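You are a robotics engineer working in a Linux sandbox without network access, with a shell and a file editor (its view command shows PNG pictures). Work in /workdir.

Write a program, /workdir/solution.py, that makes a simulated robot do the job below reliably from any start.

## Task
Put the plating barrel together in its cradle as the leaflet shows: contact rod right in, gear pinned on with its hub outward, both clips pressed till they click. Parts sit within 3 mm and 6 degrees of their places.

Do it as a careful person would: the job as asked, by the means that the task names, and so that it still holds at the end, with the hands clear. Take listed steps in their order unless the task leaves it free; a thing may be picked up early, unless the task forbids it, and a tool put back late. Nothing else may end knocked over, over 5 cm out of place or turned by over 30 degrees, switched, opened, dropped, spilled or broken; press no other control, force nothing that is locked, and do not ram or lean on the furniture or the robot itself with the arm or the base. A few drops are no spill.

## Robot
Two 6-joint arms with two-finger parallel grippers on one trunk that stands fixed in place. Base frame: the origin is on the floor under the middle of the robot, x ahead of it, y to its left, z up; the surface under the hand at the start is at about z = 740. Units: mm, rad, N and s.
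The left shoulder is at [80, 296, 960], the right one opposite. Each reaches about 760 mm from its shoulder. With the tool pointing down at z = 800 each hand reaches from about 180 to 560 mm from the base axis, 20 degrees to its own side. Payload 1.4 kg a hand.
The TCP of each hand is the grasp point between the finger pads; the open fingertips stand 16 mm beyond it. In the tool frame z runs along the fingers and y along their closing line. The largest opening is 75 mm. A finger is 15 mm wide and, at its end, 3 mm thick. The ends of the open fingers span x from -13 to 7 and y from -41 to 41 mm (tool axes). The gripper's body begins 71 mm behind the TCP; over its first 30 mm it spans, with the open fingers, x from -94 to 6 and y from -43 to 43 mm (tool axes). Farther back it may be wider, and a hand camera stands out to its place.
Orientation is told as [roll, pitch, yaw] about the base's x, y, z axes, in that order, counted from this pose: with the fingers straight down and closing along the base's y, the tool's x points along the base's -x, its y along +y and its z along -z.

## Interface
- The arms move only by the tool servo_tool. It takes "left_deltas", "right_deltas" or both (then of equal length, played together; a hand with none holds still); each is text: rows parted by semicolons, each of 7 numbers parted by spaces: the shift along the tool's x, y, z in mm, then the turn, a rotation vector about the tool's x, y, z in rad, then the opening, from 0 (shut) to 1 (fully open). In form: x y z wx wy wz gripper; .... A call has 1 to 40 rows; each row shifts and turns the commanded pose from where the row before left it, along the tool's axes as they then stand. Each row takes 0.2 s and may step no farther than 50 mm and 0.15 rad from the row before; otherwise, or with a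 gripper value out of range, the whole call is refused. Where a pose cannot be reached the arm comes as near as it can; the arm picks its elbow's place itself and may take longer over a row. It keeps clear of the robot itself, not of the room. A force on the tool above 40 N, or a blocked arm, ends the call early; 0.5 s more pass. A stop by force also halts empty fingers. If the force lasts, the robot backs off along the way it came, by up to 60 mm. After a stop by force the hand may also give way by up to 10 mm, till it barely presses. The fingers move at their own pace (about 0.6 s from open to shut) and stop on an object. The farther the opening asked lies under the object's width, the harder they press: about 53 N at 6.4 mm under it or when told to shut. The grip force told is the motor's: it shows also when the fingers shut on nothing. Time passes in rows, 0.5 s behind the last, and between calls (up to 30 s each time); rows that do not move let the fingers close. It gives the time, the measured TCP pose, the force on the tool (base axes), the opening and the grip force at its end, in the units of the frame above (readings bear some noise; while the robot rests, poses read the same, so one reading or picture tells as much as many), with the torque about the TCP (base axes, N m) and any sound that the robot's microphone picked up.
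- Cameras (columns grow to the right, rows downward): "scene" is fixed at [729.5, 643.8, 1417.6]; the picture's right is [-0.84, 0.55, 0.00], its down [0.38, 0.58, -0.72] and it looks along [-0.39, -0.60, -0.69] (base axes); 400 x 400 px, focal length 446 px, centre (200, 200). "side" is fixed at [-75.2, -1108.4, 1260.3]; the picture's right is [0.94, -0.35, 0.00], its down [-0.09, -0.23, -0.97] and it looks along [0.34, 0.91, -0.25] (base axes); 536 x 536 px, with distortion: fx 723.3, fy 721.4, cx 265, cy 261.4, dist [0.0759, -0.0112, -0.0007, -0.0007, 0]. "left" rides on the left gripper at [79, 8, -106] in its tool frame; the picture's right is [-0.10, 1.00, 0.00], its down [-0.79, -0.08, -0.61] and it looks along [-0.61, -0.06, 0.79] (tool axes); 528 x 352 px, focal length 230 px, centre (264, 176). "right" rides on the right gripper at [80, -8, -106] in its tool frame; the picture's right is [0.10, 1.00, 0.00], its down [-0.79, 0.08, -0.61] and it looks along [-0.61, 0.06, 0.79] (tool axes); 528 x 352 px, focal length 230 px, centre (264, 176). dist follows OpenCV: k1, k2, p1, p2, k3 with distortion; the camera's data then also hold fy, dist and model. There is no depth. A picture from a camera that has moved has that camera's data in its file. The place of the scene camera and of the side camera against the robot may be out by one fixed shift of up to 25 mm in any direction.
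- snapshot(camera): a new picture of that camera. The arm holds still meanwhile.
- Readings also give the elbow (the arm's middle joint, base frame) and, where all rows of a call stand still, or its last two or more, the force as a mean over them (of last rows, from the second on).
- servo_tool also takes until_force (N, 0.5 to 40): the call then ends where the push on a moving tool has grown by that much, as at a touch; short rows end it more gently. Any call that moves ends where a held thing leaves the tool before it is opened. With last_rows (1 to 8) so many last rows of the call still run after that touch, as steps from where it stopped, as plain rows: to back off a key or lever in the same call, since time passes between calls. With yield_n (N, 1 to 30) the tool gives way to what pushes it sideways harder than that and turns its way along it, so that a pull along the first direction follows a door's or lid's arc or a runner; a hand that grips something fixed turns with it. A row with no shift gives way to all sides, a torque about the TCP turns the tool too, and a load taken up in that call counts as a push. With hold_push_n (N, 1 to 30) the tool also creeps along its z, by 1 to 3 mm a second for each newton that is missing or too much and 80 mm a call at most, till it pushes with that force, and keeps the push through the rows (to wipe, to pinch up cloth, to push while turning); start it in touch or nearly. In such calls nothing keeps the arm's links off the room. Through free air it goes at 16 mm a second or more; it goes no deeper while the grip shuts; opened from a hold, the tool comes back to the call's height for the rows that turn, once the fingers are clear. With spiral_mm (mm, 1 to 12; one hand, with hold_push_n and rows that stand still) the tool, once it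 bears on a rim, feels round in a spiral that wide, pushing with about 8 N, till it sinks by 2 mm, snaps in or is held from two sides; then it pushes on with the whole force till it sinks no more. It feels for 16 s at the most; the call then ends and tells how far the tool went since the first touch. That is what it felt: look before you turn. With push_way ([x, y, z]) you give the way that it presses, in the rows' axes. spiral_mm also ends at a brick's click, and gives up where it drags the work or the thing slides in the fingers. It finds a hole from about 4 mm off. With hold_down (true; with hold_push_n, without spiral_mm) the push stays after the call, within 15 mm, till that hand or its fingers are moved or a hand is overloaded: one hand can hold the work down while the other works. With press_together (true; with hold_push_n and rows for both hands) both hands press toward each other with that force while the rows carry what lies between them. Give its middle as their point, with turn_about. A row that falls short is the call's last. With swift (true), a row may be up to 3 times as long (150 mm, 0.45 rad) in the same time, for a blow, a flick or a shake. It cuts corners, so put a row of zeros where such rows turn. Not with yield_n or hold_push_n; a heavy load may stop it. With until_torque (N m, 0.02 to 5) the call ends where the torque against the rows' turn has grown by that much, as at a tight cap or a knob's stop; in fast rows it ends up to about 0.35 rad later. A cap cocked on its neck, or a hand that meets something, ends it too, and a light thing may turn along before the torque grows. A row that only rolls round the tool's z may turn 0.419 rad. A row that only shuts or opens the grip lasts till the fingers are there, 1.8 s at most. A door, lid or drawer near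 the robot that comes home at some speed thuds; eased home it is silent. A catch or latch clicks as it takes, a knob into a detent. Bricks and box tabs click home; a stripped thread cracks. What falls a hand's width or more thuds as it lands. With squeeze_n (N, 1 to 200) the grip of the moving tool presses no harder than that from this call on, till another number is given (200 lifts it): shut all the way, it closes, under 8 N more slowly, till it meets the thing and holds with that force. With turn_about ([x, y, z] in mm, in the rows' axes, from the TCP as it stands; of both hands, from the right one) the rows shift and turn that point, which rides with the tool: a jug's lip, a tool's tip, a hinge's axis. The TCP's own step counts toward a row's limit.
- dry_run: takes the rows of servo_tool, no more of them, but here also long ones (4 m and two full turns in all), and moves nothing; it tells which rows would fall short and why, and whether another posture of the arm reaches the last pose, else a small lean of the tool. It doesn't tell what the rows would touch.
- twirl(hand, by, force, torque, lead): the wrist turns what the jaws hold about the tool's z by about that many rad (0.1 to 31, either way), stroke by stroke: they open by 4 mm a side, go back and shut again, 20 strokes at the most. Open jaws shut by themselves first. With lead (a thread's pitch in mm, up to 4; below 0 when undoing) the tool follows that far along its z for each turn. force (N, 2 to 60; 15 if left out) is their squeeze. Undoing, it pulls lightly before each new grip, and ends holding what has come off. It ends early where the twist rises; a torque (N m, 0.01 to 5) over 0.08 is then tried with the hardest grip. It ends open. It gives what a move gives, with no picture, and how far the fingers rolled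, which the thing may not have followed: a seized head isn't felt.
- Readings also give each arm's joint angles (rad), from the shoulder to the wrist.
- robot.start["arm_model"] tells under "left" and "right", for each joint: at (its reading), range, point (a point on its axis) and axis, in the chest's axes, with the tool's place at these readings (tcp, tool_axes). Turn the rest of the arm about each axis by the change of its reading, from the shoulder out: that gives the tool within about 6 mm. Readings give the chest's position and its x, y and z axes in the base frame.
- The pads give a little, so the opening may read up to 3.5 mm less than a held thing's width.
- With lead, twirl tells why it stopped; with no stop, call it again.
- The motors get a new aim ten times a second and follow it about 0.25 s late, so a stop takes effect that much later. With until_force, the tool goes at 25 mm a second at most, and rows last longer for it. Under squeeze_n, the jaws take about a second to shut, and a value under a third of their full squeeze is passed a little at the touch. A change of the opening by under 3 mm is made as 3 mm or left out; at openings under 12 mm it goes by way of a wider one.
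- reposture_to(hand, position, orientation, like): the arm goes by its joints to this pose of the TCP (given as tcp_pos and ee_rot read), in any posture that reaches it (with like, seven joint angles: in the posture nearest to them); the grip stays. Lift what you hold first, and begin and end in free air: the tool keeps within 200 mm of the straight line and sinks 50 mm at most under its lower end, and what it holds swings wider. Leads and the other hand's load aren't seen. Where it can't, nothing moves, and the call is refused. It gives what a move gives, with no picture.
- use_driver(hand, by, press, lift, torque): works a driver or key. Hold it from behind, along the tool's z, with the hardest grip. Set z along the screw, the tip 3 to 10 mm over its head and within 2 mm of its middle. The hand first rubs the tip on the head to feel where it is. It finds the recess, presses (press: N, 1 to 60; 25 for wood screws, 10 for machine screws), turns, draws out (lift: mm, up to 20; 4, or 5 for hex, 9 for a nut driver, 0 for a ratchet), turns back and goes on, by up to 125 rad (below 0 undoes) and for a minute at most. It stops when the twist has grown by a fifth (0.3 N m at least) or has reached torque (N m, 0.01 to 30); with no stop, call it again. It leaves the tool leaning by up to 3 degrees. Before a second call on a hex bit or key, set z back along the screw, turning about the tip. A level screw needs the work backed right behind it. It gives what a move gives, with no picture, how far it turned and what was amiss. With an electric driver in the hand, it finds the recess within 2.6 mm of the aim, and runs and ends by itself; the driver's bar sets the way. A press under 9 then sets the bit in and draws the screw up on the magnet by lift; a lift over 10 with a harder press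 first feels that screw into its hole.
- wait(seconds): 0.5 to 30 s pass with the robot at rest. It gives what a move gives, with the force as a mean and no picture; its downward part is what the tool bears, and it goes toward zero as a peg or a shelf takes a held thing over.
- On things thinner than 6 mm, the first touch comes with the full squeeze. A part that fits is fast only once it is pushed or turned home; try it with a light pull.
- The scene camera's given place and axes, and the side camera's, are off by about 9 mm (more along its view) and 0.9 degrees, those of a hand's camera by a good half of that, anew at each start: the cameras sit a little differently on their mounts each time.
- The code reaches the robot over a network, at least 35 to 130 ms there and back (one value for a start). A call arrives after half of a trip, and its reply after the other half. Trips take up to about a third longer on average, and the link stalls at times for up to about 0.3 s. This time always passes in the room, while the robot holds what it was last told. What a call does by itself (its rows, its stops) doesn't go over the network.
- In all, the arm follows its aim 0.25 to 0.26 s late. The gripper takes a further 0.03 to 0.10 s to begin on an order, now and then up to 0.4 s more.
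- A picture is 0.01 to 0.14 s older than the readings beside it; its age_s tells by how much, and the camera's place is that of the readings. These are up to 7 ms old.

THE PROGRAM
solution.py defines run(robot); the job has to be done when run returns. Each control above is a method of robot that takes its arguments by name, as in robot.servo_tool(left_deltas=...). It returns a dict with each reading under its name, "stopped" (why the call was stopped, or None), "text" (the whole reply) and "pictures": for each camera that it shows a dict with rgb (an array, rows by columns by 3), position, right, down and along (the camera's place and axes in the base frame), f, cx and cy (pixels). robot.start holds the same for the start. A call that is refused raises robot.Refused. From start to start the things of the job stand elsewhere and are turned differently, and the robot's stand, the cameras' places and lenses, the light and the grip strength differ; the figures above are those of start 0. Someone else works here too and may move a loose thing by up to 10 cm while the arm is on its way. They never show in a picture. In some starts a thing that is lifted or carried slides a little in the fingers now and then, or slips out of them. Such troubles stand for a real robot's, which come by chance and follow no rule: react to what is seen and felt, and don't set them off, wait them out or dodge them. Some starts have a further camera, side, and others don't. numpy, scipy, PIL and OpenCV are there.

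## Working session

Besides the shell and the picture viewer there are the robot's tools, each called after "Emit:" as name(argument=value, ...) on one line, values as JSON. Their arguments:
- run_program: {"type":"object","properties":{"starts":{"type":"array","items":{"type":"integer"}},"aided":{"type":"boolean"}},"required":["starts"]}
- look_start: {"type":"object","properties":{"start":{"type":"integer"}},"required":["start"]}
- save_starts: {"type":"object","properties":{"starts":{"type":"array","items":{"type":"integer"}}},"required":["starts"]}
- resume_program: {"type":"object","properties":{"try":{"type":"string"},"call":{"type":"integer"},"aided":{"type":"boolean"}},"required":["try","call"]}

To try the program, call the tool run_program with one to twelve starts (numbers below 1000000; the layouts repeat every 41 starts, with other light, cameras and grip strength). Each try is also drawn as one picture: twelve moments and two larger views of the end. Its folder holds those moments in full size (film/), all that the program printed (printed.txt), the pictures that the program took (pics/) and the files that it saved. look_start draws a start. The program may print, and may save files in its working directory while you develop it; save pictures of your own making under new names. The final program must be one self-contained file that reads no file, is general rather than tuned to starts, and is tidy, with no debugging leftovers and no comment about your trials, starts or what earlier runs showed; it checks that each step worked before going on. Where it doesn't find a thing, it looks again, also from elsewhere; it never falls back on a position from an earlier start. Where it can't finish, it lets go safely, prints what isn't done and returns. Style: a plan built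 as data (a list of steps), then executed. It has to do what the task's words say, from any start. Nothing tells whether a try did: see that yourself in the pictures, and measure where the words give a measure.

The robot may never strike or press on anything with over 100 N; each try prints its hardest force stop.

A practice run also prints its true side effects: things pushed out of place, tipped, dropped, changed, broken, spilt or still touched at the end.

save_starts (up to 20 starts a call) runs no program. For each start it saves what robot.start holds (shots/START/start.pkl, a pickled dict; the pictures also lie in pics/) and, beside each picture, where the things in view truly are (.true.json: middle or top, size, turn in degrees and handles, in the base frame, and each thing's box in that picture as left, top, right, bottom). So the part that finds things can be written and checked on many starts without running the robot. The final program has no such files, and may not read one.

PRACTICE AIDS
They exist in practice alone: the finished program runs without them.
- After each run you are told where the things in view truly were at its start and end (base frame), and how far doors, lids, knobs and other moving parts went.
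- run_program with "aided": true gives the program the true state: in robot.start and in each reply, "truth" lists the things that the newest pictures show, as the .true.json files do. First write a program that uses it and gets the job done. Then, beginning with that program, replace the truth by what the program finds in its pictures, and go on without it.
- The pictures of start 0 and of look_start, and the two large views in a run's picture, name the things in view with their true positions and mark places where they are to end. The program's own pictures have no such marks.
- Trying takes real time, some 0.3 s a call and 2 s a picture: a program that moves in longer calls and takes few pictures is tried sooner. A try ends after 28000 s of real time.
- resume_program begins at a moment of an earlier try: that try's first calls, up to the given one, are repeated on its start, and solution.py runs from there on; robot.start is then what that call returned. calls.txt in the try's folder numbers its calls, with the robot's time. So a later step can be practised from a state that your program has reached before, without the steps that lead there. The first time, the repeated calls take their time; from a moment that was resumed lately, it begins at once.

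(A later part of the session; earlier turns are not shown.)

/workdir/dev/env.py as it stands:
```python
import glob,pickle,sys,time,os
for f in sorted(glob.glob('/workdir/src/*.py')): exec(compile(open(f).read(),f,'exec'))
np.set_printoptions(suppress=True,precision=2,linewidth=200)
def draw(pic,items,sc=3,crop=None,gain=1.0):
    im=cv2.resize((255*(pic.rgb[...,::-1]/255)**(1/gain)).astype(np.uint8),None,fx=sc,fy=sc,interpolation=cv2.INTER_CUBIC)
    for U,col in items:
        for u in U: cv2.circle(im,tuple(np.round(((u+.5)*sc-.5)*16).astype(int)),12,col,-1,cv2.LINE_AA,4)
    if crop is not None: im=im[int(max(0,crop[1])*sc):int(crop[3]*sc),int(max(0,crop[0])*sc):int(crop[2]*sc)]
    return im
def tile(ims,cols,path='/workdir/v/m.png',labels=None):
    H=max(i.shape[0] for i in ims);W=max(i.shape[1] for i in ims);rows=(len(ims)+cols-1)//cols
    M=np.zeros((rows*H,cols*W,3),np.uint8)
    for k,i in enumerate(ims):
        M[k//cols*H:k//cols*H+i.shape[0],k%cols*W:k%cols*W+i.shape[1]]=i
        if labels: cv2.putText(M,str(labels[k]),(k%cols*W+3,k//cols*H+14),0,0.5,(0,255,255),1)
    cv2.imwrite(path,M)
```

```bash
cd /workdir; sed -n '/STEP 0/,/STEP 1/p' runs/020_start22/trace.txt | cut -c1-330; echo; sed -n '/STEP 1/,/STEP 2/p' runs/020_start20/trace.txt | cut -c1-330 | head -40
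```

```text
 45  132s STEP 0 baffle into its slot
 47  139s locate baffle 0.75 [-120 128 -22] [ 0.8 -1.2  0.5]
 47  139s choose left direct merit 2.4 width 4 lean 18 spot cpu 32
 49  145s  pregrasp q 0.53 [-1.8 -2.2 0.0][-0.1 0.0 1.2] [2.6 0.9 0.5]
 56  153s  lower -0.3 miss [-0.4 0.7 0.3] F [-1 -0 2]
 57  154s  grip 0 -> 3.1
 61  162s   move 102:102.8[-1.5 -0.6]F0 x2 aside [0.0 0.0 0.0] trim [1.9 0.6 -0.9]
 62  162s  drum 0.56/265  mouth [-0.3 2.1 -0.9] [-0.2 0.1 -0.1]
 62  162s  measured False ERR [4.9 -0.7 0.2]
 64  168s  drum 0.40/144  mouth [-1.2 0.9 -0.5] [0.1 0.0 0.5]
 66  175s  drum 0.59/238  mouth [-1.4 1.6 -0.1] [-0.0 0.1 0.3]
 67  180s  watch 0.59/78[-0.2 -1.0 0.2] 0.68/100[-0.5 -0.5 0.7] tip [-4.0 -0.2 0.5] turn [-0.1 0.2 0.1] ERR [-0.0 -0.8 0.8]
 69  183s   move 94:94.5[-0.3 -0.5]F1 x2 aside [0.0 0.0 0.0] trim [2.9 1.2 -0.9]
 78  192s  advance False 92:92.8[0.4 -0.8]F2 89:90.2[-1.2 -0.2]F1 87:88.9[0.3 -0.8]F2 84:85.8[-0.4 0.8]F1 82:83.8[0.3 1.0]F1 79:81.6[0.2 0.9]F2 77:79.1[0.1 -0.1]F3 74:76.2[0.1 0.0]F5 72:75.7[2.3 0.1]F8
 79  195s  rub True x1 75.7 -> 71.5 F-1 [0.7 0.3]
 90  205s  advance False 69:71.1[0.7 1.2]F1 67:68.3[0.6 1.3]F2 59:60.5[0.5 1.5]F1 51:53.4[0.0 0.5]F2 43:45.6[0.2 -0.1]F2 35:36.6[-0.2 -0.2]F2 27:28.5[0.2 1.0]F1 19:21.3[0.2 1.6]F1 11:13.0[-0.3 0.6]F2 3:5.4[-0.5 1.0]F6 0:4.8[-0.1 1.5]F12
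 93  214s  rub False x3 4.8 -> 4.4 F12 [-0.2 0.7]
 95  216s   move 10:8.0[0.4 0.7]F-3 x2 aside [1.4 0.0 0.0] trim [2.8 1.7 -0.9]
 98  219s  advance False 6:6.2[-0.9 0.6]F-0 3:5.1[-1.3 0.6]F6 1:4.6[-1.4 0.9]F10
101  228s  rub False x3 4.6 -> 4.6 F11 [-1.3 1.3]
103  230s   move 10:6.6[1.1 0.3]F-3 x2 aside [-1.4 0.0 0.0] trim [1.9 2.2 -0.9]
107  234s  advance False 7:6.1[1.0 0.0]F0 5:5.6[0.9 0.8]F5 2:5.0[0.5 0.4]F7 -0:4.3[0.3 0.2]F10
110  243s  rub False x3 4.3 -> 4.3 F12 [0.6 0.6]
112  246s   move 10:8.2[0.7 -0.4]F-3 x2 aside [0.0 2.4 0.0] trim [1.5 2.7 -0.9]
115  249s  advance False 6:5.9[-0.2 -1.1]F0 3:5.0[-0.4 -1.3]F5 1:4.5[-0.4 -1.5]F12
118  258s  rub False x3 4.5 -> 4.5 F9 [-0.1 -1.5]
120  260s   move 10:8.5[-0.8 1.1]F-3 x2 aside [0.0 -2.4 0.0] trim [2.7 2.0 -0.9]
123  263s  advance False 5:6.1[-1.7 0.9]F-1 3:5.0[-1.2 2.1]F5 0:4.6[-1.3 2.0]F9
126  272s  rub False x3 4.6 -> 4.4 F10 [-0.3 2.6]
128  274s   move 10:9.1[0.2 0.7]F-3 x2 aside [2.8 0.0 0.0] trim [2.9 0.9 -0.9]
131  277s  advance False 5:5.8[-2.1 0.8]F-0 2:5.1[-2.5 0.7]F5 -0:4.6[-2.4 1.0]F9
134  286s  rub False x3 4.6 -> 4.6 F13 [-2.8 1.2]
136  288s   move 10:6.8[1.3 -1.0]F-3 x2 aside [-2.8 0.0 0.0] trim [1.7 1.0 -0.9]
140  292s  advance False 7:5.7[1.4 -0.4]F0 5:5.2[1.1 -0.8]F1 2:5.1[1.2 -0.3]F7 -0:4.3[0.9 -1.1]F10
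143  301s  rub False x3 4.3 -> 4.0 F11 [2.0 0.3]
144  304s   move 98:94.8[-3.0 0.3]F-5 x1 aside [-2.8 0.0 0.0] trim [0.0 0.0 0.0]
146  306s   move 102:103.1[-0.7 0.1]F-4 x2 aside [0.0 0.0 0.0] trim [2.8 -0.4 1.0]
147  306s  drum 0.19/254  mouth [0.0 0.0 0.0] [0.0 0.0 0.0]
147  306s  measured False ERR [-0.2 1.3 98.1]
149  314s  drum 0.12/133  mouth [0.0 0.0 0.0] [0.0 0.0 0.0]
151  317s  drum 0.13/181  mouth [0.0 0.0 0.0] [0.0 0.0 0.0]
152  324s  watch 0.14/91[-0.0 -0.9 0.4] 0.11/95[0.1 -0.9 0.4] tip [0.1 0.1 -0.1] turn [0.1 0.0 0.0] ERR [-0.1 2.4 97.0]
155  328s   move 94:94.2[-0.3 0.5]F-2 x3 aside [0.0 0.0 0.0] trim [5.6 -2.0 1.0]
176  348s  advance True 92:91.8[-0.5 -0.1]F-1 89:88.8[-0.9 0.5]F-2 87:87.8[0.4 0.1]F-2 84:85.9[0.6 -0.4]F-2 82:83.1[0.1 -0.8]F-0 79:80.7[0.0 -0.7]F-1 77:78.6[0.4 -0.7]F-1 74:76.9[1.1 -1.0]F2 .. 11:14.7[0.6 -0.9]F2 3:6.5[0.7 -1.2]F1 0:4.0[0.7 -0.7]F7 -2:3.3[0.8 -0.7]F10
176  348s  push True 
177  348s  drum 0.54/306  mouth [0.4 -0.1 -1.3] [0.0 0.7 -0.0]
177  348s  in line True [0.0 -0.4 48.6]
179  351s  grip 23 -> 23.1
182  360s  drum 0.49/181  mouth [0.9 -0.4 -0.3] [-0.0 0.2 -0.2]
182  360s inspect True q 0.36 [-1.2 -0.3 -1.4] [0.5 -0.2 -0.4] [([1.0, 1.0, 4.0], -67.0, 90)]
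182  360s STEP 1 contact rod right in

109  225s STEP 1 contact rod right in
111  230s locate contact rod 0.54 [100 172 -53] [-2.1 -0.7 -0.2]
111  230s choose left direct merit 0.7 width 6 lean 21 spot cpu 34
113  235s  pregrasp q 0.44 [1.3 1.0 0.4][0.2 0.0 0.1] [-0.7  0.3  0.1]
120  243s  lower -0.4 miss [2.3 -0.4 0.4] F [3 0 3]
121  244s  grip 0 -> 4.8
125  252s   move 149:147.2[-2.5 -0.7]F-0 x2 aside [0.0 0.0 0.0] trim [1.5 1.2 -0.3]
126  252s  drum 0.00/0  mouth [0.0 0.0 0.0] [0.0 0.0 0.0]
126  252s  measured False ERR [-1.9 -3.3 -1.5]
128  259s  drum 0.47/292  mouth [-0.0 0.5 -0.2] [-0.1 -0.2 0.0]
130  262s  drum 0.57/216  mouth [-0.1 0.1 -0.2] [-0.0 0.0 0.1]
131  270s  watch 0.55/85[-0.8 -0.3 0.5] 0.48/153[-0.9 -0.0 0.4] tip [-4.6 -1.4 4.9] turn [-0.6 0.2 -0.7] ERR [-5.4 -4.7 2.5]
136  275s   move 142:139.7[0.8 -0.5]F1 x5 aside [0.0 0.0 0.0] trim [1.7 1.2 3.8]
144  283s  advance False 139:137.4[-1.4 -1.0]F0 136:135.2[-1.4 -1.1]F-1 134:133.0[1.6 2.0]F1 132:131.3[0.8 0.2]F1 129:130.3[0.8 -0.5]F2 121:126.1[4.0 -2.6]F0 113:116.7[4.7 -0.4]F-0 105:109.0[5.0 -0.1]F1
146  286s   move 114:116.1[3.3 1.6]F-1 x2 aside [2.8 0.0 0.0] trim [-2.9 1.3 3.4]
149  289s  advance False 106:110.1[2.1 1.2]F1 98:107.4[2.2 -0.1]F4 90:105.6[3.2 -3.1]F6
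151  291s   move 114:117.6[4.0 1.9]F-1 x2 aside [-2.8 0.0 0.0] trim [-5.7 1.4 2.0]
154  294s  advance False 106:112.2[2.4 1.2]F1 98:107.7[1.2 -0.1]F4 90:106.6[2.3 -2.9]F6
156  297s   move 114:116.7[-0.0 3.0]F-1 x2 aside [0.0 0.0 -2.8] trim [-6.3 1.4 -1.5]
159  300s  advance False 106:110.5[-2.3 0.2]F1 98:107.7[-2.3 -3.5]F4 90:105.8[0.3 -5.1]F6
161  303s   move 114:116.7[-4.7 -2.6]F-0 x2 aside [0.0 0.0 2.8] trim [-1.9 1.5 3.5]
162  304s  advance False 106:111.6[-5.8 -2.4]F1
164  307s   move 114:114.4[-1.5 2.3]F-1 x2 aside [5.6 0.0 0.0] trim [0.4 1.5 1.8]
167  310s  advance False 106:108.7[-3.4 0.6]F2 98:106.6[0.1 -1.1]F4 90:105.3[1.8 -5.3]F6
169  312s   move 111:111.3[0.6 1.1]F-0 x2 aside [8.4 0.0 0.0] trim [1.7 1.5 0.9]
171  314s  advance False 103:107.0[0.5 -1.2]F5 95:105.8[2.2 -3.9]F6
173  317s   move 111:111.4[-1.3 -2.4]F-1 x2 aside [2.8 0.0 0.0] trim [2.8 1.5 4.1]
175  319s  advance False 103:107.6[-1.6 -3.2]F2 95:106.2[-0.5 -5.0]F4
177  321s   move 111:111.5[-0.5 2.4]F0 x2 aside [5.6 0.0 -2.8] trim [2.2 1.5 1.2]
179  323s  advance False 103:107.4[-1.0 0.5]F3 95:105.7[0.6 -2.9]F7
181  326s   move 111:110.7[-1.2 -2.4]F-1 x2 aside [5.6 0.0 2.8] trim [0.4 1.5 1.5]
182  327s  advance False 103:107.5[-2.4 -4.2]F3
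184  329s   move 111:110.7[0.5 1.2]F1 x2 aside [11.2 0.0 0.0] trim [0.6 1.5 0.2]
186  331s  advance False 103:107.0[0.0 -0.1]F4 95:105.5[1.1 -3.3]F7
188  334s   move 111:112.0[0.2 -2.3]F-0 x2 aside [0.0 0.0 0.0] trim [3.1 1.6 4.1]
191  337s  advance False 103:108.0[1.6 -1.0]F2 95:105.9[3.7 -2.6]F6 87:104.6[3.8 -4.8]F8
192  339s   move 145:143.1[2.7 -0.3]F-1 x1 aside [0.0 0.0 0.0] trim [0.0 0.0 0.0]
194  341s   move 149:148.3[-0.4 -1.4]F0 x2 aside [0.0 0.0 0.0] trim [-0.6 2.0 0.6]
195  341s  drum 0.00/0  mouth [0.0 0.0 0.0] [0.0 0.0 0.0]
195  341s  measured False ERR [-2.2 -2.0 2.3]
```

```bash
cd /workdir; export OMP_NUM_THREADS=1; cat dev/ov.py; python dev/ov.py 020_start20 127 129 c2; sed -n '/STEP 1/,/STEP 2/p' runs/020_start20/trace.txt | cut -c1-330 | tail -n +41
```

```text
# usage: ov.py rundir  idx [idx...]   (log indexes of pictures, or tag:NAME[:from[:count]])
import sys;exec(open('/workdir/dev/env.py').read())
def load(d):
    d=d if '/' in d else '/workdir/runs/'+d
    return pickle.load(open(d+'/log.pkl','rb'))
COL=dict(locate=(0,255,0),pregrasp=(0,255,0),held=(0,255,0),drum=(255,0,255),door=(255,255,0),watch=(0,255,0),inspect=(0,255,0))
if __name__=='__main__':
    L=load(sys.argv[1]);snaps={n['pic']:n for n in L['notes'] if n.get('tag')=='snap'};ids=[];sc=None;size=None;raw=False;cols=None
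    for a in sys.argv[2:]:
        if a.startswith('tag:'):
            p=a.split(':');x=sorted({n['pic'] for n in L['notes'] if n.get('tag')==p[1]});f=int(p[2]) if len(p)>2 else 0;ids+=[i for i in x if i>=f][:int(p[3]) if len(p)>3 else 99]
        elif a.startswith('w'): size=int(a[1:])
        elif a.startswith('c'): cols=int(a[1:])
        elif a=='raw': raw=True
        else: ids.append(max(i for i in snaps if i<=int(a)))
    ims=[];lab=[];cols=cols or (2 if len(ids)<=4 else 3)
    for i in ids:
        pic=Picture(L['log'][i][2]['pictures'][snaps[i]['hand']]);N=[n for n in L['notes'] if n.get('pic')==i and 'px' in n]
        items=[] if raw else [(n['px'],COL.get(n['tag'],(0,255,0))) for n in N];crop=None;W=528
        if size and N:
            main=[n for n in N if n['tag']!='drum'] or N;c=(main[-1]['px'].min(0)+main[-1]['px'].max(0))/2 if len(main[-1]['px']) else np.array([264,176]);W=size
            x0=int(np.clip(c[0]-size/2,0,528-size));h=min(352,int(size*.8));y0=int(np.clip(c[1]-h/2,0,352-h));crop=(x0,y0,x0+size,y0+h)
        ims.append(draw(pic,items,1500/cols/W,crop,1.3));lab.append('%d %s '%(i,snaps[i]['hand'])+' '.join('%s %.2f'%(n['tag'],n['q']) for n in N))
    tile(ims,cols,labels=lab)
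197  349s  drum 0.55/197  mouth [0.3 0.6 -0.6] [-0.2 -0.2 -0.3]
199  353s  drum 0.80/98  mouth [1.4 -1.8 0.1] [-0.1 0.0 0.2]
200  360s  watch 0.57/156[-1.0 -0.1 0.2] 0.62/49[-0.5 -0.2 0.8] tip [6.0 1.8 -4.5] turn [1.8 -0.2 1.5] ERR [1.7 -1.3 0.4]
203  364s   move 142:141.8[-0.2 0.1]F0 x3 aside [0.0 0.0 0.0] trim [1.0 2.1 3.8]
218  379s  advance True 139:139.4[-2.9 -0.1]F0 136:136.6[-1.1 1.2]F1 134:132.6[-0.8 2.7]F0 132:130.9[-0.5 1.4]F1 124:123.5[-0.8 0.7]F1 116:115.3[-1.1 0.5]F0 108:107.8[-1.2 0.6]F1 100:98.5[-1.4 0.6]F1 .. 68:68.9[-0.9 0.3]F2 60:61.4[-2.6 0.1]F1 52:53.4[-1.2 0.3]F2 44:44.8[-1.2 0.1]F1
220  382s  grip 25 -> 24.7
223  389s  drum 0.62/238  mouth [-1.1 1.6 -0.4] [0.2 -0.1 0.4]
223  389s inspect True q 0.57 [-2.0 55.7 -1.1] [-2.0 -2.2 1.5] [([0.0, 99.0, -1.0], -149.0, 87)]
223  389s press
226  404s  drum 0.87/9  mouth [0.0 0.0 0.0] [0.0 0.0 0.0]
226  404s  measured False 
230  409s   move 62:61.9[-1.7 -1.1]F1 x4 aside [0.0 0.0 0.0] trim [-0.0 1.6 0.4]
238  418s  advance True 54:53.8[-2.3 -3.1]F2 46:46.6[-1.9 -0.8]F3 38:37.1[-0.6 -0.3]F3 30:29.3[-0.5 -0.9]F2 22:21.2[-1.4 -0.9]F3 14:13.7[-1.8 -1.9]F2 6:5.1[-2.7 -1.4]F2 4:2.9[-1.8 -1.2]F2
244  424s  push True 0:-0.4[-1.2 -0.2]F2 -3:-3.5[-1.4 -0.3]F3 -7:-4.6[-0.1 -0.5]F5 -10:-5.7[0.5 -0.8]F8 -14:-6.4[2.9 -3.7]F8 -17:-7.1[4.3 -8.5]F9
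247  430s  drum 0.58/113  mouth [-0.4 -3.5 -0.4] [0.1 0.2 -0.1]
247  430s inspect True q 0.73 [-0.3 -0.6 -0.2] [1.8 -1.9 0.7] [([0.0, 43.0, 0.0], -179.0, 90)]
247  430s STEP 2 gear onto the shaft, hub outward
```

View /workdir/v/m.png

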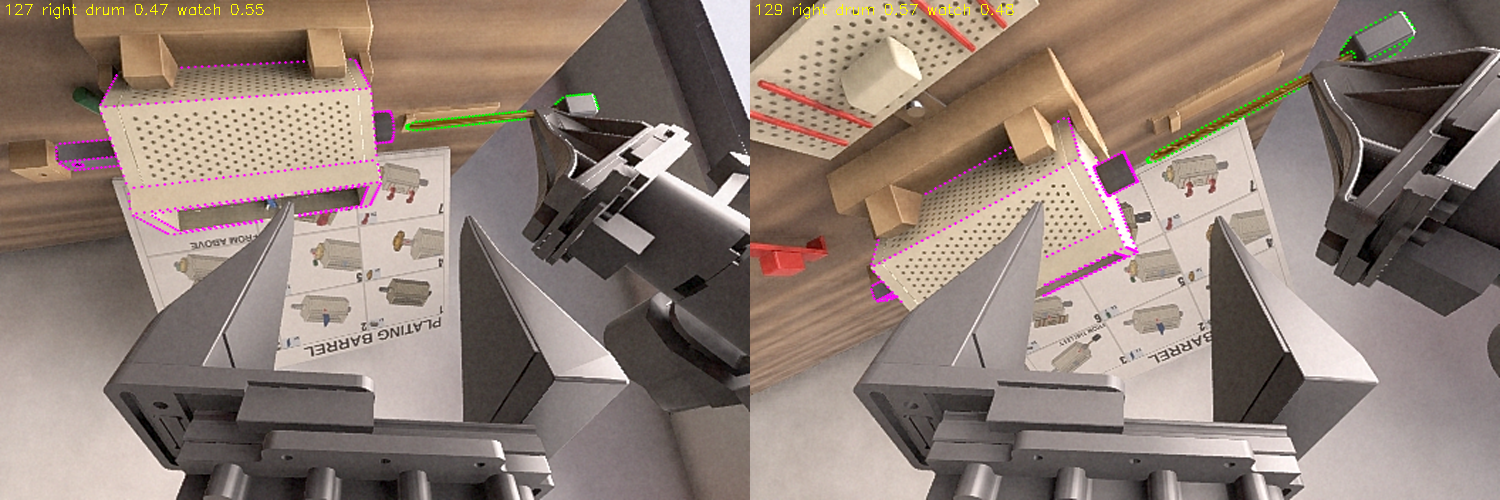

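```bash
cd /workdir; cat src/a_geometry.py | sed -n 1,125p; cat dev/rp.py dev/env.py; grep -h " watch " runs/01[5-9]*/trace.txt runs/02*/trace.txt | cut -c1-200 | tail -70
```

```text
import itertools
from contextlib import suppress
from dataclasses import dataclass

import cv2
import numpy as np
from scipy.optimize import least_squares
from scipy.spatial import ConvexHull
from scipy.spatial.transform import Rotation

HANDS = ("left", "right")
DEG = np.pi / 180
EX, EY, EZ = np.eye(3)


# ---------------------------------------------------------------- geometry

def unit(v):
    v = np.asarray(v, float)
    return v / (np.linalg.norm(v, axis=-1, keepdims=True) + 1e-12)


def shift(x, y=None, z=None):
    p = np.asarray(x, float) if y is None else np.stack(np.broadcast_arrays(x, y, z), -1)
    M = np.tile(np.eye(4), p.shape[:-1] + (1, 1))
    M[..., :3, 3] = p
    return M


def spin(axis, angle):
    """The turn about axis 0, 1 or 2; like most helpers here it also takes whole arrays."""
    M = np.tile(np.eye(4), np.shape(angle) + (1, 1))
    i, j = (axis + 1) % 3, (axis + 2) % 3
    M[..., i, i] = M[..., j, j] = np.cos(angle)
    M[..., j, i] = np.sin(angle)
    M[..., i, j] = -M[..., j, i]
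    return M


def frame(axes, origin):
    M = shift(origin)
    M[..., :3, :3] = Rotation.from_matrix(axes).as_matrix()
    return M


def twist(x):
    x = np.asarray(x, float)
    M = shift(x[..., :3])
    M[..., :3, :3] = Rotation.from_rotvec(x[..., 3:]).as_matrix()
    return M


def untwist(M):
    return np.concatenate([M[..., :3, 3], Rotation.from_matrix(M[..., :3, :3]).as_rotvec()], -1)


def inv(M):
    out = np.zeros_like(M)
    out[..., :3, :3] = np.swapaxes(M[..., :3, :3], -1, -2)
    out[..., :3, 3:] = -out[..., :3, :3] @ M[..., :3, 3:]
    out[..., 3, 3] = 1
    return out


def put(M, points):
    return np.asarray(points, float) @ np.swapaxes(M[..., :3, :3], -1, -2) + (
        M[..., None, :3, 3] if M.ndim > 2 else M[:3, 3])


def gap(A, B):
    """Distance and angle between two poses."""
    chord = np.linalg.norm(A[..., :3, :3] - B[..., :3, :3], axis=(-1, -2))
    return np.linalg.norm(A[..., :3, 3] - B[..., :3, 3], axis=-1), 2 * np.arcsin(np.minimum(1, chord / np.sqrt(8)))


def between(A, B, steps):
    return A @ twist(np.outer(np.arange(1, steps + 1) / steps, untwist(inv(A) @ B)))


def combos(*values):
    return [np.ravel(g) for g in np.meshgrid(*values, indexing="ij")]


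def circle(centre, axis, radius, n):
    axis = unit(axis)
    u = unit(np.cross(axis, EZ if abs(axis[2]) < 0.9 else EX))
    t = np.arange(n) * 2 * np.pi / n
    return centre + radius * (np.outer(np.cos(t), u) + np.outer(np.sin(t), np.cross(axis, u)))


def corners(x, y, z):
    return np.array(list(itertools.product(x, y, z)), float)


def faces(points):
    planes = ConvexHull(points).equations
    return planes[np.unique(np.round(planes, 3), axis=0, return_index=True)[1]]


def bound(points):
    """The middle and the radius of a ball around the points."""
    middle = (points.min(0) + points.max(0)) / 2
    return np.r_[middle, np.linalg.norm(points - middle, axis=1).max()]


def sure(*deviations):
    return np.diag(1 / np.array(deviations, float) ** 2)


def turned(information, M):
    """What is known of a pose in an outer frame, told in the frame M."""
    R = np.kron(np.eye(2), M[:3, :3])
    R[:3, 3:] = np.cross(M[:3, 3], M[:3, :3].T).T
    return R.T @ information @ R


def chained(*informations):
    """What is known of a pose that suffers from all of these errors."""
    return np.linalg.inv(sum(np.linalg.inv(each + sure(99, 99, 99, 1, 1, 1)) for each in informations))


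def about(point, M):
    """The move M, carried out about a point."""
    return shift(point) @ M @ shift(-np.asarray(point, float))

# replay: rebuilds the assembler's state at a logged picture
exec(open('/workdir/dev/env.py').read())
_L={}
def load(d):
    if d not in _L: _L[d]=pickle.load(open((d if '/' in d else '/workdir/runs/'+d)+'/log.pkl','rb'))
    return _L[d]
class Dummy:
    def __init__(s,start): s.start=start
def state(d,i):
    L=load(d);snaps={n['pic']:n for n in L['notes'] if n.get('tag')=='snap'};i=max(k for k in snaps if k<=i);n=snaps[i]
    A=Assembler(Dummy(L['start']));A.drum=n['drum'];A.fixtures.pop('unknown')
    for h in HANDS:
        m=[x for k,x in snaps.items() if x['hand']==h];m=([x for x in m if x['pic']>=i] or m[-1:])[0] if h!=n['hand'] else n
        a=A.arms[h];a.errors,a.mount,a.cast=m['errors'],m['mount'],m['cast'];a.read([r for _,_,r in L['log'][:i+1] if 'left_ee_rot' in r][-1]);a.told=a.posture;a.opening=a.width
    for t,(k,p,tr,st) in zip(A.things,n['things']): t.pose,t.trust,t.state=p,tr,st
    sh={'drum':DRUM,'jig':JIG,'leaflet':LEAFLET,'baffle holder':BAFFLE.holder,'contact rod holder':ROD.holder}
    for k,v in n['fixtures'].items():
        if k in sh: A.fixtures[k]=(sh[k],v)
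    a=A.arms[n['hand']]
    if n['held'] is not None: a.held=n['held'];a.thing=[t for t in A.things if t.state=='held'][0]
    for st,t in zip(PLAN,A.things):
        if t.state=='placed': A.done[st]=t
    return A,Sight(a,L['log'][i][2]['pictures'][n['hand']])
def v(x,n=1): return '['+' '.join('%.*f'%(n,a) for a in x)+']'
def dd(A,B): x=untwist(inv(A)@B);return v(x[:3])+v(x[3:]/DEG)
def outl(g,shape,pose,covers=()): return g.picture.outline(shape,inv(g.camera)@pose,covers)[1]
def around(U,size,ratio=.8):
    c=(U.min(0)+U.max(0))/2;x0=int(np.clip(c[0]-size/2,0,528-size));h=min(352,int(size*ratio));y0=int(np.clip(c[1]-h/2,0,352-h));return (x0,y0,x0+size,y0+h)
import glob,pickle,sys,time,os
for f in sorted(glob.glob('/workdir/src/*.py')): exec(compile(open(f).read(),f,'exec'))
np.set_printoptions(suppress=True,precision=2,linewidth=200)
def draw(pic,items,sc=3,crop=None,gain=1.0):
    im=cv2.resize((255*(pic.rgb[...,::-1]/255)**(1/gain)).astype(np.uint8),None,fx=sc,fy=sc,interpolation=cv2.INTER_CUBIC)
    for U,col in items:
        for u in U: cv2.circle(im,tuple(np.round(((u+.5)*sc-.5)*16).astype(int)),12,col,-1,cv2.LINE_AA,4)
    if crop is not None: im=im[int(max(0,crop[1])*sc):int(crop[3]*sc),int(max(0,crop[0])*sc):int(crop[2]*sc)]
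    return im
def tile(ims,cols,path='/workdir/v/m.png',labels=None):
    H=max(i.shape[0] for i in ims);W=max(i.shape[1] for i in ims);rows=(len(ims)+cols-1)//cols
    M=np.zeros((rows*H,cols*W,3),np.uint8)
    for k,i in enumerate(ims):
        M[k//cols*H:k//cols*H+i.shape[0],k%cols*W:k%cols*W+i.shape[1]]=i
        if labels: cv2.putText(M,str(labels[k]),(k%cols*W+3,k//cols*H+14),0,0.5,(0,255,255),1)
    cv2.imwrite(path,M)
 73  223s  watch 0.89/97[-0.6 0.7 0.4] 0.58/88[0.1 1.0 0.3] tip [-0.1 0.5 1.2] turn [0.4 -0.0 -0.2] ERR [0.5 -0.9 0.1]
100  266s  watch 0.90/96[0.1 0.9 0.4] 0.69/90[-0.5 0.8 0.3] tip [0.5 0.4 1.1] turn [-0.1 0.0 0.2] ERR [0.2 -0.1 -0.3]
141  325s  watch 0.75/94[0.1 1.0 0.2] 0.74/99[-0.5 0.6 0.7] tip [0.3 0.2 1.1] turn [0.1 -0.6 -0.1] ERR [-0.3 -0.7 -0.3]
168  373s  watch 0.89/96[-0.6 0.7 0.4] 0.61/86[0.1 1.0 0.1] tip [-0.2 -0.2 -0.1] turn [-0.4 0.1 -0.6] ERR [0.7 -0.2 -0.3]
217  451s  watch 0.88/108[-0.5 0.7 0.5] 0.70/90[-0.8 0.5 0.3] tip [-0.0 0.1 0.1] turn [0.0 -0.2 0.2] ERR [-0.5 0.3 -0.3]
 64  197s  watch 0.86/99[-0.5 0.7 0.4] 0.67/78[0.2 1.0 0.2] tip [-0.4 0.5 1.5] turn [-0.1 0.0 -0.6] ERR [0.0 -0.8 -0.2]
143  332s  watch 0.44/106[-0.1 0.9 0.4] 0.71/89[-1.0 0.3 0.1] tip [-0.2 0.9 -0.7] turn [0.3 -0.5 0.3] ERR [-1.6 -0.7 3.2]
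170  372s  watch 0.67/99[-0.2 0.9 0.4] 0.67/103[-0.5 0.8 0.3] tip [0.5 -0.0 -2.8] turn [-0.1 0.3 0.3] ERR [0.4 -0.1 0.2]
208  422s  watch 0.70/109[-0.7 0.7 0.3] 0.81/104[-1.0 0.1 0.1] tip [0.3 0.4 0.1] turn [-0.1 0.1 -0.1] ERR [0.1 0.9 0.4]
295  562s  watch 0.77/104[-0.5 0.8 0.4] 0.82/84[-1.0 0.1 0.2] tip [0.7 -0.3 0.2] turn [-0.1 0.1 -0.0] ERR [0.4 0.5 0.4]
 63  174s  watch 0.62/98[-0.5 0.8 0.3] 0.78/99[-0.8 0.1 0.6] tip [-1.3 -0.5 0.8] turn [0.3 0.0 -0.1] ERR [0.3 0.2 0.3]
112  258s  watch 0.79/93[0.1 1.0 0.2] 0.73/95[-0.8 0.3 0.5] tip [-0.2 0.5 0.3] turn [0.2 -0.1 0.2] ERR [-0.3 -0.5 -0.1]
152  311s  watch 0.78/97[0.1 0.9 0.5] 0.58/96[-0.4 0.8 0.4] tip [-0.5 -0.1 -0.6] turn [-0.1 0.4 -0.0] ERR [-0.1 0.0 -0.4]
179  358s  watch 0.82/91[-0.5 0.7 0.4] 0.73/87[0.0 1.0 0.3] tip [1.0 0.1 0.0] turn [-0.1 -0.3 -0.5] ERR [0.4 0.4 -0.1]
207  407s  watch 0.75/93[-0.7 0.6 0.3] 0.69/92[0.2 0.9 0.4] tip [-0.8 -0.1 -0.5] turn [-0.0 0.1 -0.3] ERR [0.3 0.2 -0.3]
 71  206s  watch 0.54/97[-0.3 -0.9 0.4] 0.63/98[-0.6 -0.3 0.7] tip [0.9 -0.6 -2.1] turn [-0.3 -1.2 0.2] ERR [0.2 -0.5 0.0]
115  276s  watch 0.50/71[-0.1 -1.0 0.3] 0.43/100[-0.4 -0.8 0.4] tip [-0.7 0.3 -1.4] turn [0.4 0.3 -0.2] ERR [0.4 -0.4 -0.3]
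144  319s  watch 0.51/108[-0.3 -0.9 0.3] 0.78/101[-0.5 -0.5 0.7] tip [-1.1 0.3 -0.4] turn [0.1 -0.0 0.2] ERR [0.3 0.6 0.5]
171  365s  watch 0.57/92[-0.2 -0.9 0.4] 0.69/93[-0.8 -0.3 0.5] tip [1.0 -0.1 1.6] turn [-0.3 -0.1 -0.2] ERR [0.3 -0.6 -0.2]
198  410s  watch 0.73/96[0.2 -0.9 0.3] 0.79/50[-0.7 -0.7 0.2] tip [-0.1 -0.2 0.5] turn [-0.1 0.2 0.2] ERR [0.1 -0.6 -0.3]
227  467s  watch 0.52/93[-0.2 -0.9 0.4] 0.64/84[-0.8 -0.2 0.6] tip [0.5 0.1 0.3] turn [0.0 -0.0 -0.0] ERR [-0.4 0.0 0.1]
254  514s  watch 0.59/68[-0.2 -1.0 0.1] 0.69/91[-0.8 -0.5 0.4] tip [-0.4 -0.1 0.3] turn [-0.1 -0.1 -0.2] ERR [0.2 -0.0 0.4]
 64  204s  watch 0.57/103[-0.2 0.9 0.4] 0.65/86[-0.5 0.3 0.8] tip [-0.4 1.4 -0.1] turn [0.7 -0.1 0.1] ERR [0.4 -1.2 -0.7]
127  309s  watch 0.53/101[-0.3 0.9 0.3] 0.66/105[0.1 1.0 0.3] tip [-1.8 -0.1 -1.3] turn [-0.0 0.6 0.2] ERR [0.0 0.6 0.3]
159  362s  watch 0.65/101[-0.1 1.0 0.3] 0.70/73[0.2 0.9 0.3] tip [-0.2 -0.3 -0.4] turn [-0.3 0.1 -0.2] ERR [0.1 -0.9 -0.7]
188  412s  watch 0.69/97[-0.2 0.9 0.3] 0.68/92[-0.7 0.3 0.6] tip [0.4 0.2 0.2] turn [-0.1 0.2 -0.2] ERR [0.3 0.4 -0.4]
216  458s  watch 0.60/82[-0.3 0.8 0.4] 0.75/81[0.1 0.9 0.3] tip [-0.6 0.2 0.0] turn [-0.0 -0.0 -0.0] ERR [0.5 -0.1 -0.3]
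242  498s  watch 0.60/108[-0.2 0.9 0.3] 0.69/97[-0.9 0.4 0.3] tip [0.7 -0.4 0.3] turn [-0.4 -0.6 -0.0] ERR [0.6 -0.6 0.7]
271  544s  watch 0.72/104[-0.1 0.9 0.4] 0.60/83[-0.5 0.8 0.4] tip [0.9 0.4 -0.6] turn [0.1 0.3 -0.2] ERR [0.5 -0.3 0.0]
 65  196s  watch 0.90/88[-0.1 0.9 0.4] 0.77/98[-0.8 0.5 0.3] tip [-1.0 0.5 1.1] turn [0.1 0.3 0.1] ERR [1.0 -0.3 -0.1]
 92  240s  watch 0.85/92[0.0 0.9 0.4] 0.75/100[-0.6 0.8 0.3] tip [1.5 0.5 -3.0] turn [0.0 -0.9 0.1] ERR [0.6 -1.1 0.1]
120  291s  watch 0.72/104[-0.2 0.9 0.3] 0.74/84[-0.7 0.2 0.7] tip [0.2 0.9 0.8] turn [0.5 0.2 0.1] ERR [0.3 -1.0 -0.1]
197  422s  watch 0.73/97[-0.0 1.0 0.2] 0.89/98[-0.8 0.6 0.0] tip [-0.6 -0.6 -1.3] turn [-0.4 -0.0 -0.2] ERR [0.2 -0.8 0.2]
248  505s  watch 0.63/90[-0.1 1.0 0.1] 0.86/98[-0.7 0.7 0.3] tip [0.8 0.4 0.1] turn [0.0 -0.3 0.1] ERR [1.0 -0.7 -0.6]
282  559s  watch 0.82/71[-0.0 0.9 0.4] 0.81/103[-0.6 0.7 0.3] tip [-0.3 0.5 -0.0] turn [-0.1 0.2 0.0] ERR [-0.3 -1.1 0.1]
310  601s  watch 0.77/94[0.1 1.0 0.2] 0.82/101[-0.7 0.7 0.2] tip [0.0 0.2 -0.2] turn [-0.1 -0.3 0.1] ERR [-0.2 -0.2 -0.2]
 61  182s  watch 0.64/82[-0.5 -0.8 0.3] 0.58/106[0.3 -0.9 0.3] tip [-4.7 -0.3 -0.6] turn [-0.2 0.1 0.5] ERR [0.4 0.2 0.2]
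 91  223s  watch 0.88/101[-0.1 -0.9 0.3] 0.74/85[-0.6 -0.8 0.3] tip [-0.8 -0.1 -0.4] turn [-0.0 0.0 -0.2] ERR [0.2 -0.2 -0.1]
118  276s  watch 0.56/76[-0.2 -0.9 0.4] 0.62/68[-0.3 -0.9 0.2] tip [0.3 -0.5 1.1] turn [-0.3 -0.3 -0.1] ERR [0.6 -0.1 -0.9]
144  316s  watch 0.55/76[-0.3 -0.9 0.2] 0.76/85[-0.4 -0.5 0.8] tip [-1.7 0.9 -2.2] turn [0.3 0.6 -0.1] ERR [-0.5 -0.1 0.7]
171  357s  watch 0.83/66[-0.0 -0.9 0.4] 0.80/104[-0.7 -0.7 0.3] tip [1.3 -0.3 1.4] turn [-0.3 -0.4 -0.4] ERR [0.0 -0.6 0.7]
201  410s  watch 0.70/104[-0.2 -0.9 0.4] 0.69/100[-0.8 -0.6 0.2] tip [-0.5 0.5 0.0] turn [-0.0 0.3 -0.1] ERR [-0.2 -0.9 0.1]
249  493s  watch 0.60/105[-0.4 -0.9 0.3] 0.60/88[-0.9 -0.1 0.4] tip [0.4 -0.5 -0.7] turn [-0.4 0.1 -0.1] ERR [-0.8 -0.5 0.3]
 68  225s  watch 0.83/66[-0.0 -0.9 0.5] 0.73/100[-0.6 -0.6 0.5] tip [0.6 -1.2 1.1] turn [-0.6 -0.4 -0.0] ERR [-0.0 -0.1 0.1]
 95  268s  watch 0.80/77[0.0 -0.9 0.4] 0.68/84[-0.5 -0.6 0.6] tip [-1.1 0.6 -1.8] turn [0.3 0.3 0.1] ERR [-0.1 -0.3 0.4]
122  306s  watch 0.86/92[-0.1 -0.9 0.4] 0.84/92[-0.5 -0.8 0.2] tip [-0.0 0.0 -0.2] turn [0.0 -0.0 0.1] ERR [-0.3 -0.3 -0.1]
148  348s  watch 0.72/76[-0.1 -1.0 0.3] 0.89/85[-0.8 -0.5 0.2] tip [0.2 0.4 -0.3] turn [-0.0 -0.1 -0.2] ERR [-0.1 -0.4 0.1]
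175  389s  watch 0.61/82[-0.2 -0.9 0.3] 0.85/69[-0.7 -0.7 0.2] tip [0.1 0.1 0.6] turn [-0.1 -0.1 -0.1] ERR [-0.6 0.2 0.6]
203  441s  watch 0.75/104[-0.1 -0.9 0.3] 0.77/97[-0.4 -0.4 0.8] tip [0.2 -0.0 0.7] turn [-0.0 0.1 0.3] ERR [-0.2 0.2 0.7]
229  480s  watch 0.64/94[-0.2 -1.0 0.2] 0.68/96[-0.7 -0.3 0.6] tip [-0.6 0.6 -0.5] turn [0.2 0.2 -0.1] ERR [-0.3 -0.8 -0.4]
 63  162s  watch 0.61/78[-0.4 -0.9 0.1] 0.67/89[-0.2 -0.9 0.4] tip [-1.4 0.3 -0.0] turn [0.0 -0.9 0.2] ERR [1.5 0.0 -0.1]
131  270s  watch 0.55/85[-0.8 -0.3 0.5] 0.48/153[-0.9 -0.0 0.4] tip [-4.6 -1.4 4.9] turn [-0.6 0.2 -0.7] ERR [-5.4 -4.7 2.5]
200  360s  watch 0.57/156[-1.0 -0.1 0.2] 0.62/49[-0.5 -0.2 0.8] tip [6.0 1.8 -4.5] turn [1.8 -0.2 1.5] ERR [1.7 -1.3 0.4]
470  947s  watch 0.49/217[-0.5 -0.8 0.3] 0.44/135[-0.1 -0.9 0.3] tip [-0.6 0.4 -0.1] turn [0.1 0.5 -0.0] ERR [-0.4 0.6 -0.4]
613 1134s  watch 0.56/105[-0.3 0.9 0.4] 0.60/87[-0.6 0.7 0.4] tip [0.2 -0.2 7.4] turn [0.0 -10.8 -0.5] ERR [-0.0 -0.7 -0.5]
706 1246s  watch 0.54/85[-0.2 0.9 0.5] 0.55/92[-0.2 0.9 0.3] tip [-1.5 -0.3 2.6] turn [-0.2 3.8 0.2] ERR [-0.8 0.2 -0.0]
 67  180s  watch 0.59/78[-0.2 -1.0 0.2] 0.68/100[-0.5 -0.5 0.7] tip [-4.0 -0.2 0.5] turn [-0.1 0.2 0.1] ERR [-0.0 -0.8 0.8]
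152  324s  watch 0.14/91[-0.0 -0.9 0.4] 0.11/95[0.1 -0.9 0.4] tip [0.1 0.1 -0.1] turn [0.1 0.0 0.0] ERR [-0.1 2.4 97.0]
206  415s  watch 0.45/104[-0.8 -0.3 0.5] 0.43/51[-0.2 -0.4 0.9] tip [2.7 1.5 0.6] turn [0.2 -0.0 0.4] ERR [0.3 -1.6 0.2]
268  531s  watch 0.36/37[-0.8 0.1 0.5] 0.64/36[0.3 0.6 0.8] tip [-1.2 0.6 -0.2] turn [-0.4 -0.0 -0.2] ERR [0.0 -0.3 0.4]
398  798s  watch 0.53/199[-0.9 -0.2 0.3] 0.36/215[-0.8 -0.5 0.4] tip [-0.2 -0.1 -1.6] turn [0.6 0.8 0.6] ERR [0.6 -0.6 -0.3]
436  920s  watch 0.32/66[-0.9 -0.3 0.3] 0.47/95[-0.0 -0.8 0.6] tip [0.6 -1.2 0.5] turn [-1.5 -0.3 0.0] ERR [0.1 -1.5 -0.2]
 65  194s  watch 0.86/107[0.1 0.9 0.4] 0.73/84[-0.9 0.4 0.3] tip [-0.0 1.3 1.8] turn [0.4 -0.1 0.1] ERR [0.9 -0.4 -0.2]
117  287s  watch 0.61/111[-0.9 -0.1 0.5] 0.61/49[-0.3 -0.3 0.9] tip [0.2 4.0 2.3] turn [-0.6 0.0 0.4] ERR [-1.1 -0.6 0.6]
278  570s  watch 0.46/192[-0.4 -0.9 0.2] 0.45/197[-0.4 -0.9 0.2] tip [2.1 -0.1 -0.2] turn [0.3 0.0 0.0] ERR [0.4 -0.6 -0.3]
 64  179s  watch 0.73/79[-0.1 -1.0 0.3] 0.73/98[-0.7 -0.7 0.3] tip [-3.2 -0.3 0.7] turn [-0.3 -0.1 0.1] ERR [0.4 0.0 0.5]
126  304s  watch 0.63/56[-1.0 0.1 0.2] 0.62/73[-0.0 -0.4 0.9] tip [2.1 2.0 1.4] turn [-0.5 0.2 0.4] ERR [0.3 -0.8 -0.2]
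196  450s  watch 0.68/44[0.2 0.6 0.7] 0.61/50[-0.8 0.3 0.6] tip [4.5 0.9 1.1] turn [-0.1 0.1 0.2] ERR [-0.1 -0.9 -0.2]
320  682s  watch 0.47/219[-0.8 -0.5 0.3] 0.43/176[0.2 -0.9 0.4] tip [-0.1 0.3 -1.0] turn [0.4 0.5 0.4] ERR [0.8 0.4 -0.4]
 23 1020s  watch 0.50/92[-0.3 0.9 0.3] 0.50/95[-0.6 0.7 0.5] tip [2.8 0.8 -0.0] turn [-0.0 -0.2 0.5] ERR [0.2 1.0 -0.2]
```

```bash
cd /workdir; sed -n '/^class Picture/,$p' src/b_vision.py
```

```text
class Picture(Lens):
    GAMMA = 2.4

    def __init__(self, data):
        super().__init__(data)
        self.rgb = data["rgb"].astype(np.float32)
        self.linear = cv2.GaussianBlur((self.rgb / 255 + 0.05) ** self.GAMMA, (0, 0), 0.6)
        red, green, blue = np.log(cv2.GaussianBlur(self.rgb, (0, 0), 0.7) + 8).transpose(2, 0, 1)
        self.chroma = np.dstack([red - green, green - blue])
        self.maps = {}

    def tinted(self, tint, cast):
        """Where the picture has this tint; cast is the chroma that this camera gives the drum's cream."""
        if tint not in self.maps:
            warm, sun = (self.chroma - cast).transpose(2, 0, 1)
            self.maps[tint] = TINTS[tint](warm, sun)
        return self.maps[tint]

    def at(self, image, pixels):
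        column, row = np.moveaxis(np.clip(np.round(pixels).astype(int), 0, self.size - 1), -1, 0)
        return image[row, column]

    def edge_maps(self, spread):
        """For eight directions: how much of such an edge lies near each pixel."""
        if spread not in self.maps:
            smooth = cv2.GaussianBlur(self.rgb, (0, 0), 0.85)
            gain = 0.25 / np.sqrt(20 + smooth.mean(2, keepdims=True))
            gx, gy = cv2.Sobel(smooth, -1, 1, 0) * gain, cv2.Sobel(smooth, -1, 0, 1) * gain
            xx, xy, yy = (gx * gx).sum(2), (gx * gy).sum(2), (gy * gy).sum(2)
            disc = cv2.getStructuringElement(cv2.MORPH_ELLIPSE, (2 * int(spread) + 1,) * 2)
            maps = []
            for angle in np.arange(8) * np.pi / 8:
                c, s = float(np.cos(angle)), float(np.sin(angle))
                power = c * c * xx + 2 * c * s * xy + s * s * yy
                edge = (power / (xx + yy + 1e-6)) ** 6 * power / (power + 3)
                maps.append(cv2.GaussianBlur(cv2.dilate(edge, disc), (0, 0), 0.6 * spread))
            self.maps[spread] = (255 * np.array(maps)).round().astype(np.uint8)
        return self.maps[spread]

    def agreement(self, pixels, normals, weights, spread):
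        """How well each of many placings of an outline lies on the picture's edges."""
        direction = np.round(np.arctan2(normals[:, 1], normals[:, 0]) * 8 / np.pi).astype(int) % 8
        at = np.round(pixels).astype(int)
        inside = ((at >= 0) & (at < self.size)).all(-1)
        found = self.edge_maps(spread)[direction, at[..., 1] * inside, at[..., 0] * inside]
        return np.where(inside, found, 25).astype(np.float32) @ weights / (255 * weights.sum())

    def crossings(self, pixels, normals, reach):
        """The steps in colour along each normal: where they lie and how clear they are."""
        along = np.arange(-reach - 1, reach + 1.01, 0.5)
        lines = pixels[:, None] + along[:, None] * normals[:, None]
        beside = (normals[:, ::-1] * [1, -1])[:, None]
        light = sum(cv2.remap(self.linear, (lines + k * beside).astype(np.float32), None, cv2.INTER_LINEAR,
                              borderMode=cv2.BORDER_REPLICATE) for k in (-1, 0, 1)) / 3
        step = np.linalg.norm(light[:, 2:] - light[:, :-2], axis=2)
        a, b, c = step[:, :-2], step[:, 1:-1], step[:, 2:]
        peak = (b > a) & (b >= c)
        shown = 255 * light ** (1 / self.GAMMA)
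        height = peak * 0.6 * np.linalg.norm(shown[:, 4:] - shown[:, :-4], axis=2) / np.sqrt(8 + shown[:, 2:-2].mean(2))
        clear = height ** 2 / (height ** 2 + 1) * np.minimum(1, height / (0.5 * height.max(1, keepdims=True) + 1e-9))
        return along[2:-2] + 0.25 * peak * (a - c) / np.minimum(a - 2 * b + c, -1e-9), clear

    def search(self, shape, view, moves, covers=(), spread=1.5, keep=3):
        """The views that suit best among those made by these moves in the camera's frame."""
        points, _, normals, weights = self.outline(shape, view, covers)
        if len(points) < 6:
            return []
        few = slice(None, None, 1 + len(points) // 160)
        points = put(view, points[few]).astype(np.float32)
        marks = np.concatenate([self.agreement(self.project(put(some, points)), normals[few], weights[few], spread)
                                for some in np.array_split(moves, 1 + len(moves) // 2000)])
        middles = self.project(put(moves, points.mean(0)[None])[:, 0])
        found = []
        for _ in range(keep):
            best = marks.argmax()
            found.append(moves[best] @ view)
            marks[np.abs(middles - middles[best]).max(1) < 2 * spread] = -1
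        return found


class Fit:
    """A shape's view, fitted to the edges in a picture (or in a list of pictures that share it)."""

    SWELL = 0.3    # by so many pixels blur may swell a shape, which then seems nearer than it is

    def __init__(self, shape, pictures, covers, guess, expected, prior, blurs):
        self.pose, self.information, self.quality, self.amount = guess, np.zeros((6, 6)), 0.0, 0.0
        pictures = pictures if isinstance(pictures, list) else [pictures]
        for blur in blurs:
            points, pixels, normals, weights = pictures[0].outline(shape, self.pose, covers)
            if len(points) < 6:
                self.quality = 0.0
                return
            found = [picture.crossings(pixels, normals, max(2.5, np.ceil(2 * blur))) for picture in pictures]
            places, clear = map(np.concatenate, zip(*found))
            slopes = np.tile(pictures[0].slopes(self.pose, points, normals), (len(pictures), 1))
            weights = np.tile(weights, len(pictures))
            off, move, rows = untwist(inv(expected) @ self.pose), np.zeros(6), np.arange(len(weights))
            ray = np.r_[unit(points.mean(0) - inv(self.pose)[:3, 3]), 0, 0, 0]
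            haze = np.outer(ray, ray) * self.SWELL ** 2 * weights.sum() / (weights @ (slopes @ ray) ** 2 + 1e-9)
            for _ in range(3):
                match = clear / (1 + ((places - (slopes @ move)[:, None]) / blur) ** 2) ** 2
                best = match.argmax(1)
                trust = weights * match[rows, best] / (0.25 + blur ** 2 / 2)
                pulls = slopes.T * trust
                pulls = np.linalg.solve(np.eye(6) + pulls @ slopes @ haze, pulls)
                self.information = pulls @ slopes
                move = np.linalg.solve(self.information + prior, pulls @ places[rows, best] - prior @ off)
            self.pose = self.pose @ twist(move)
            self.amount = weights.sum()
            self.quality = weights @ match[rows, best] / self.amount
```

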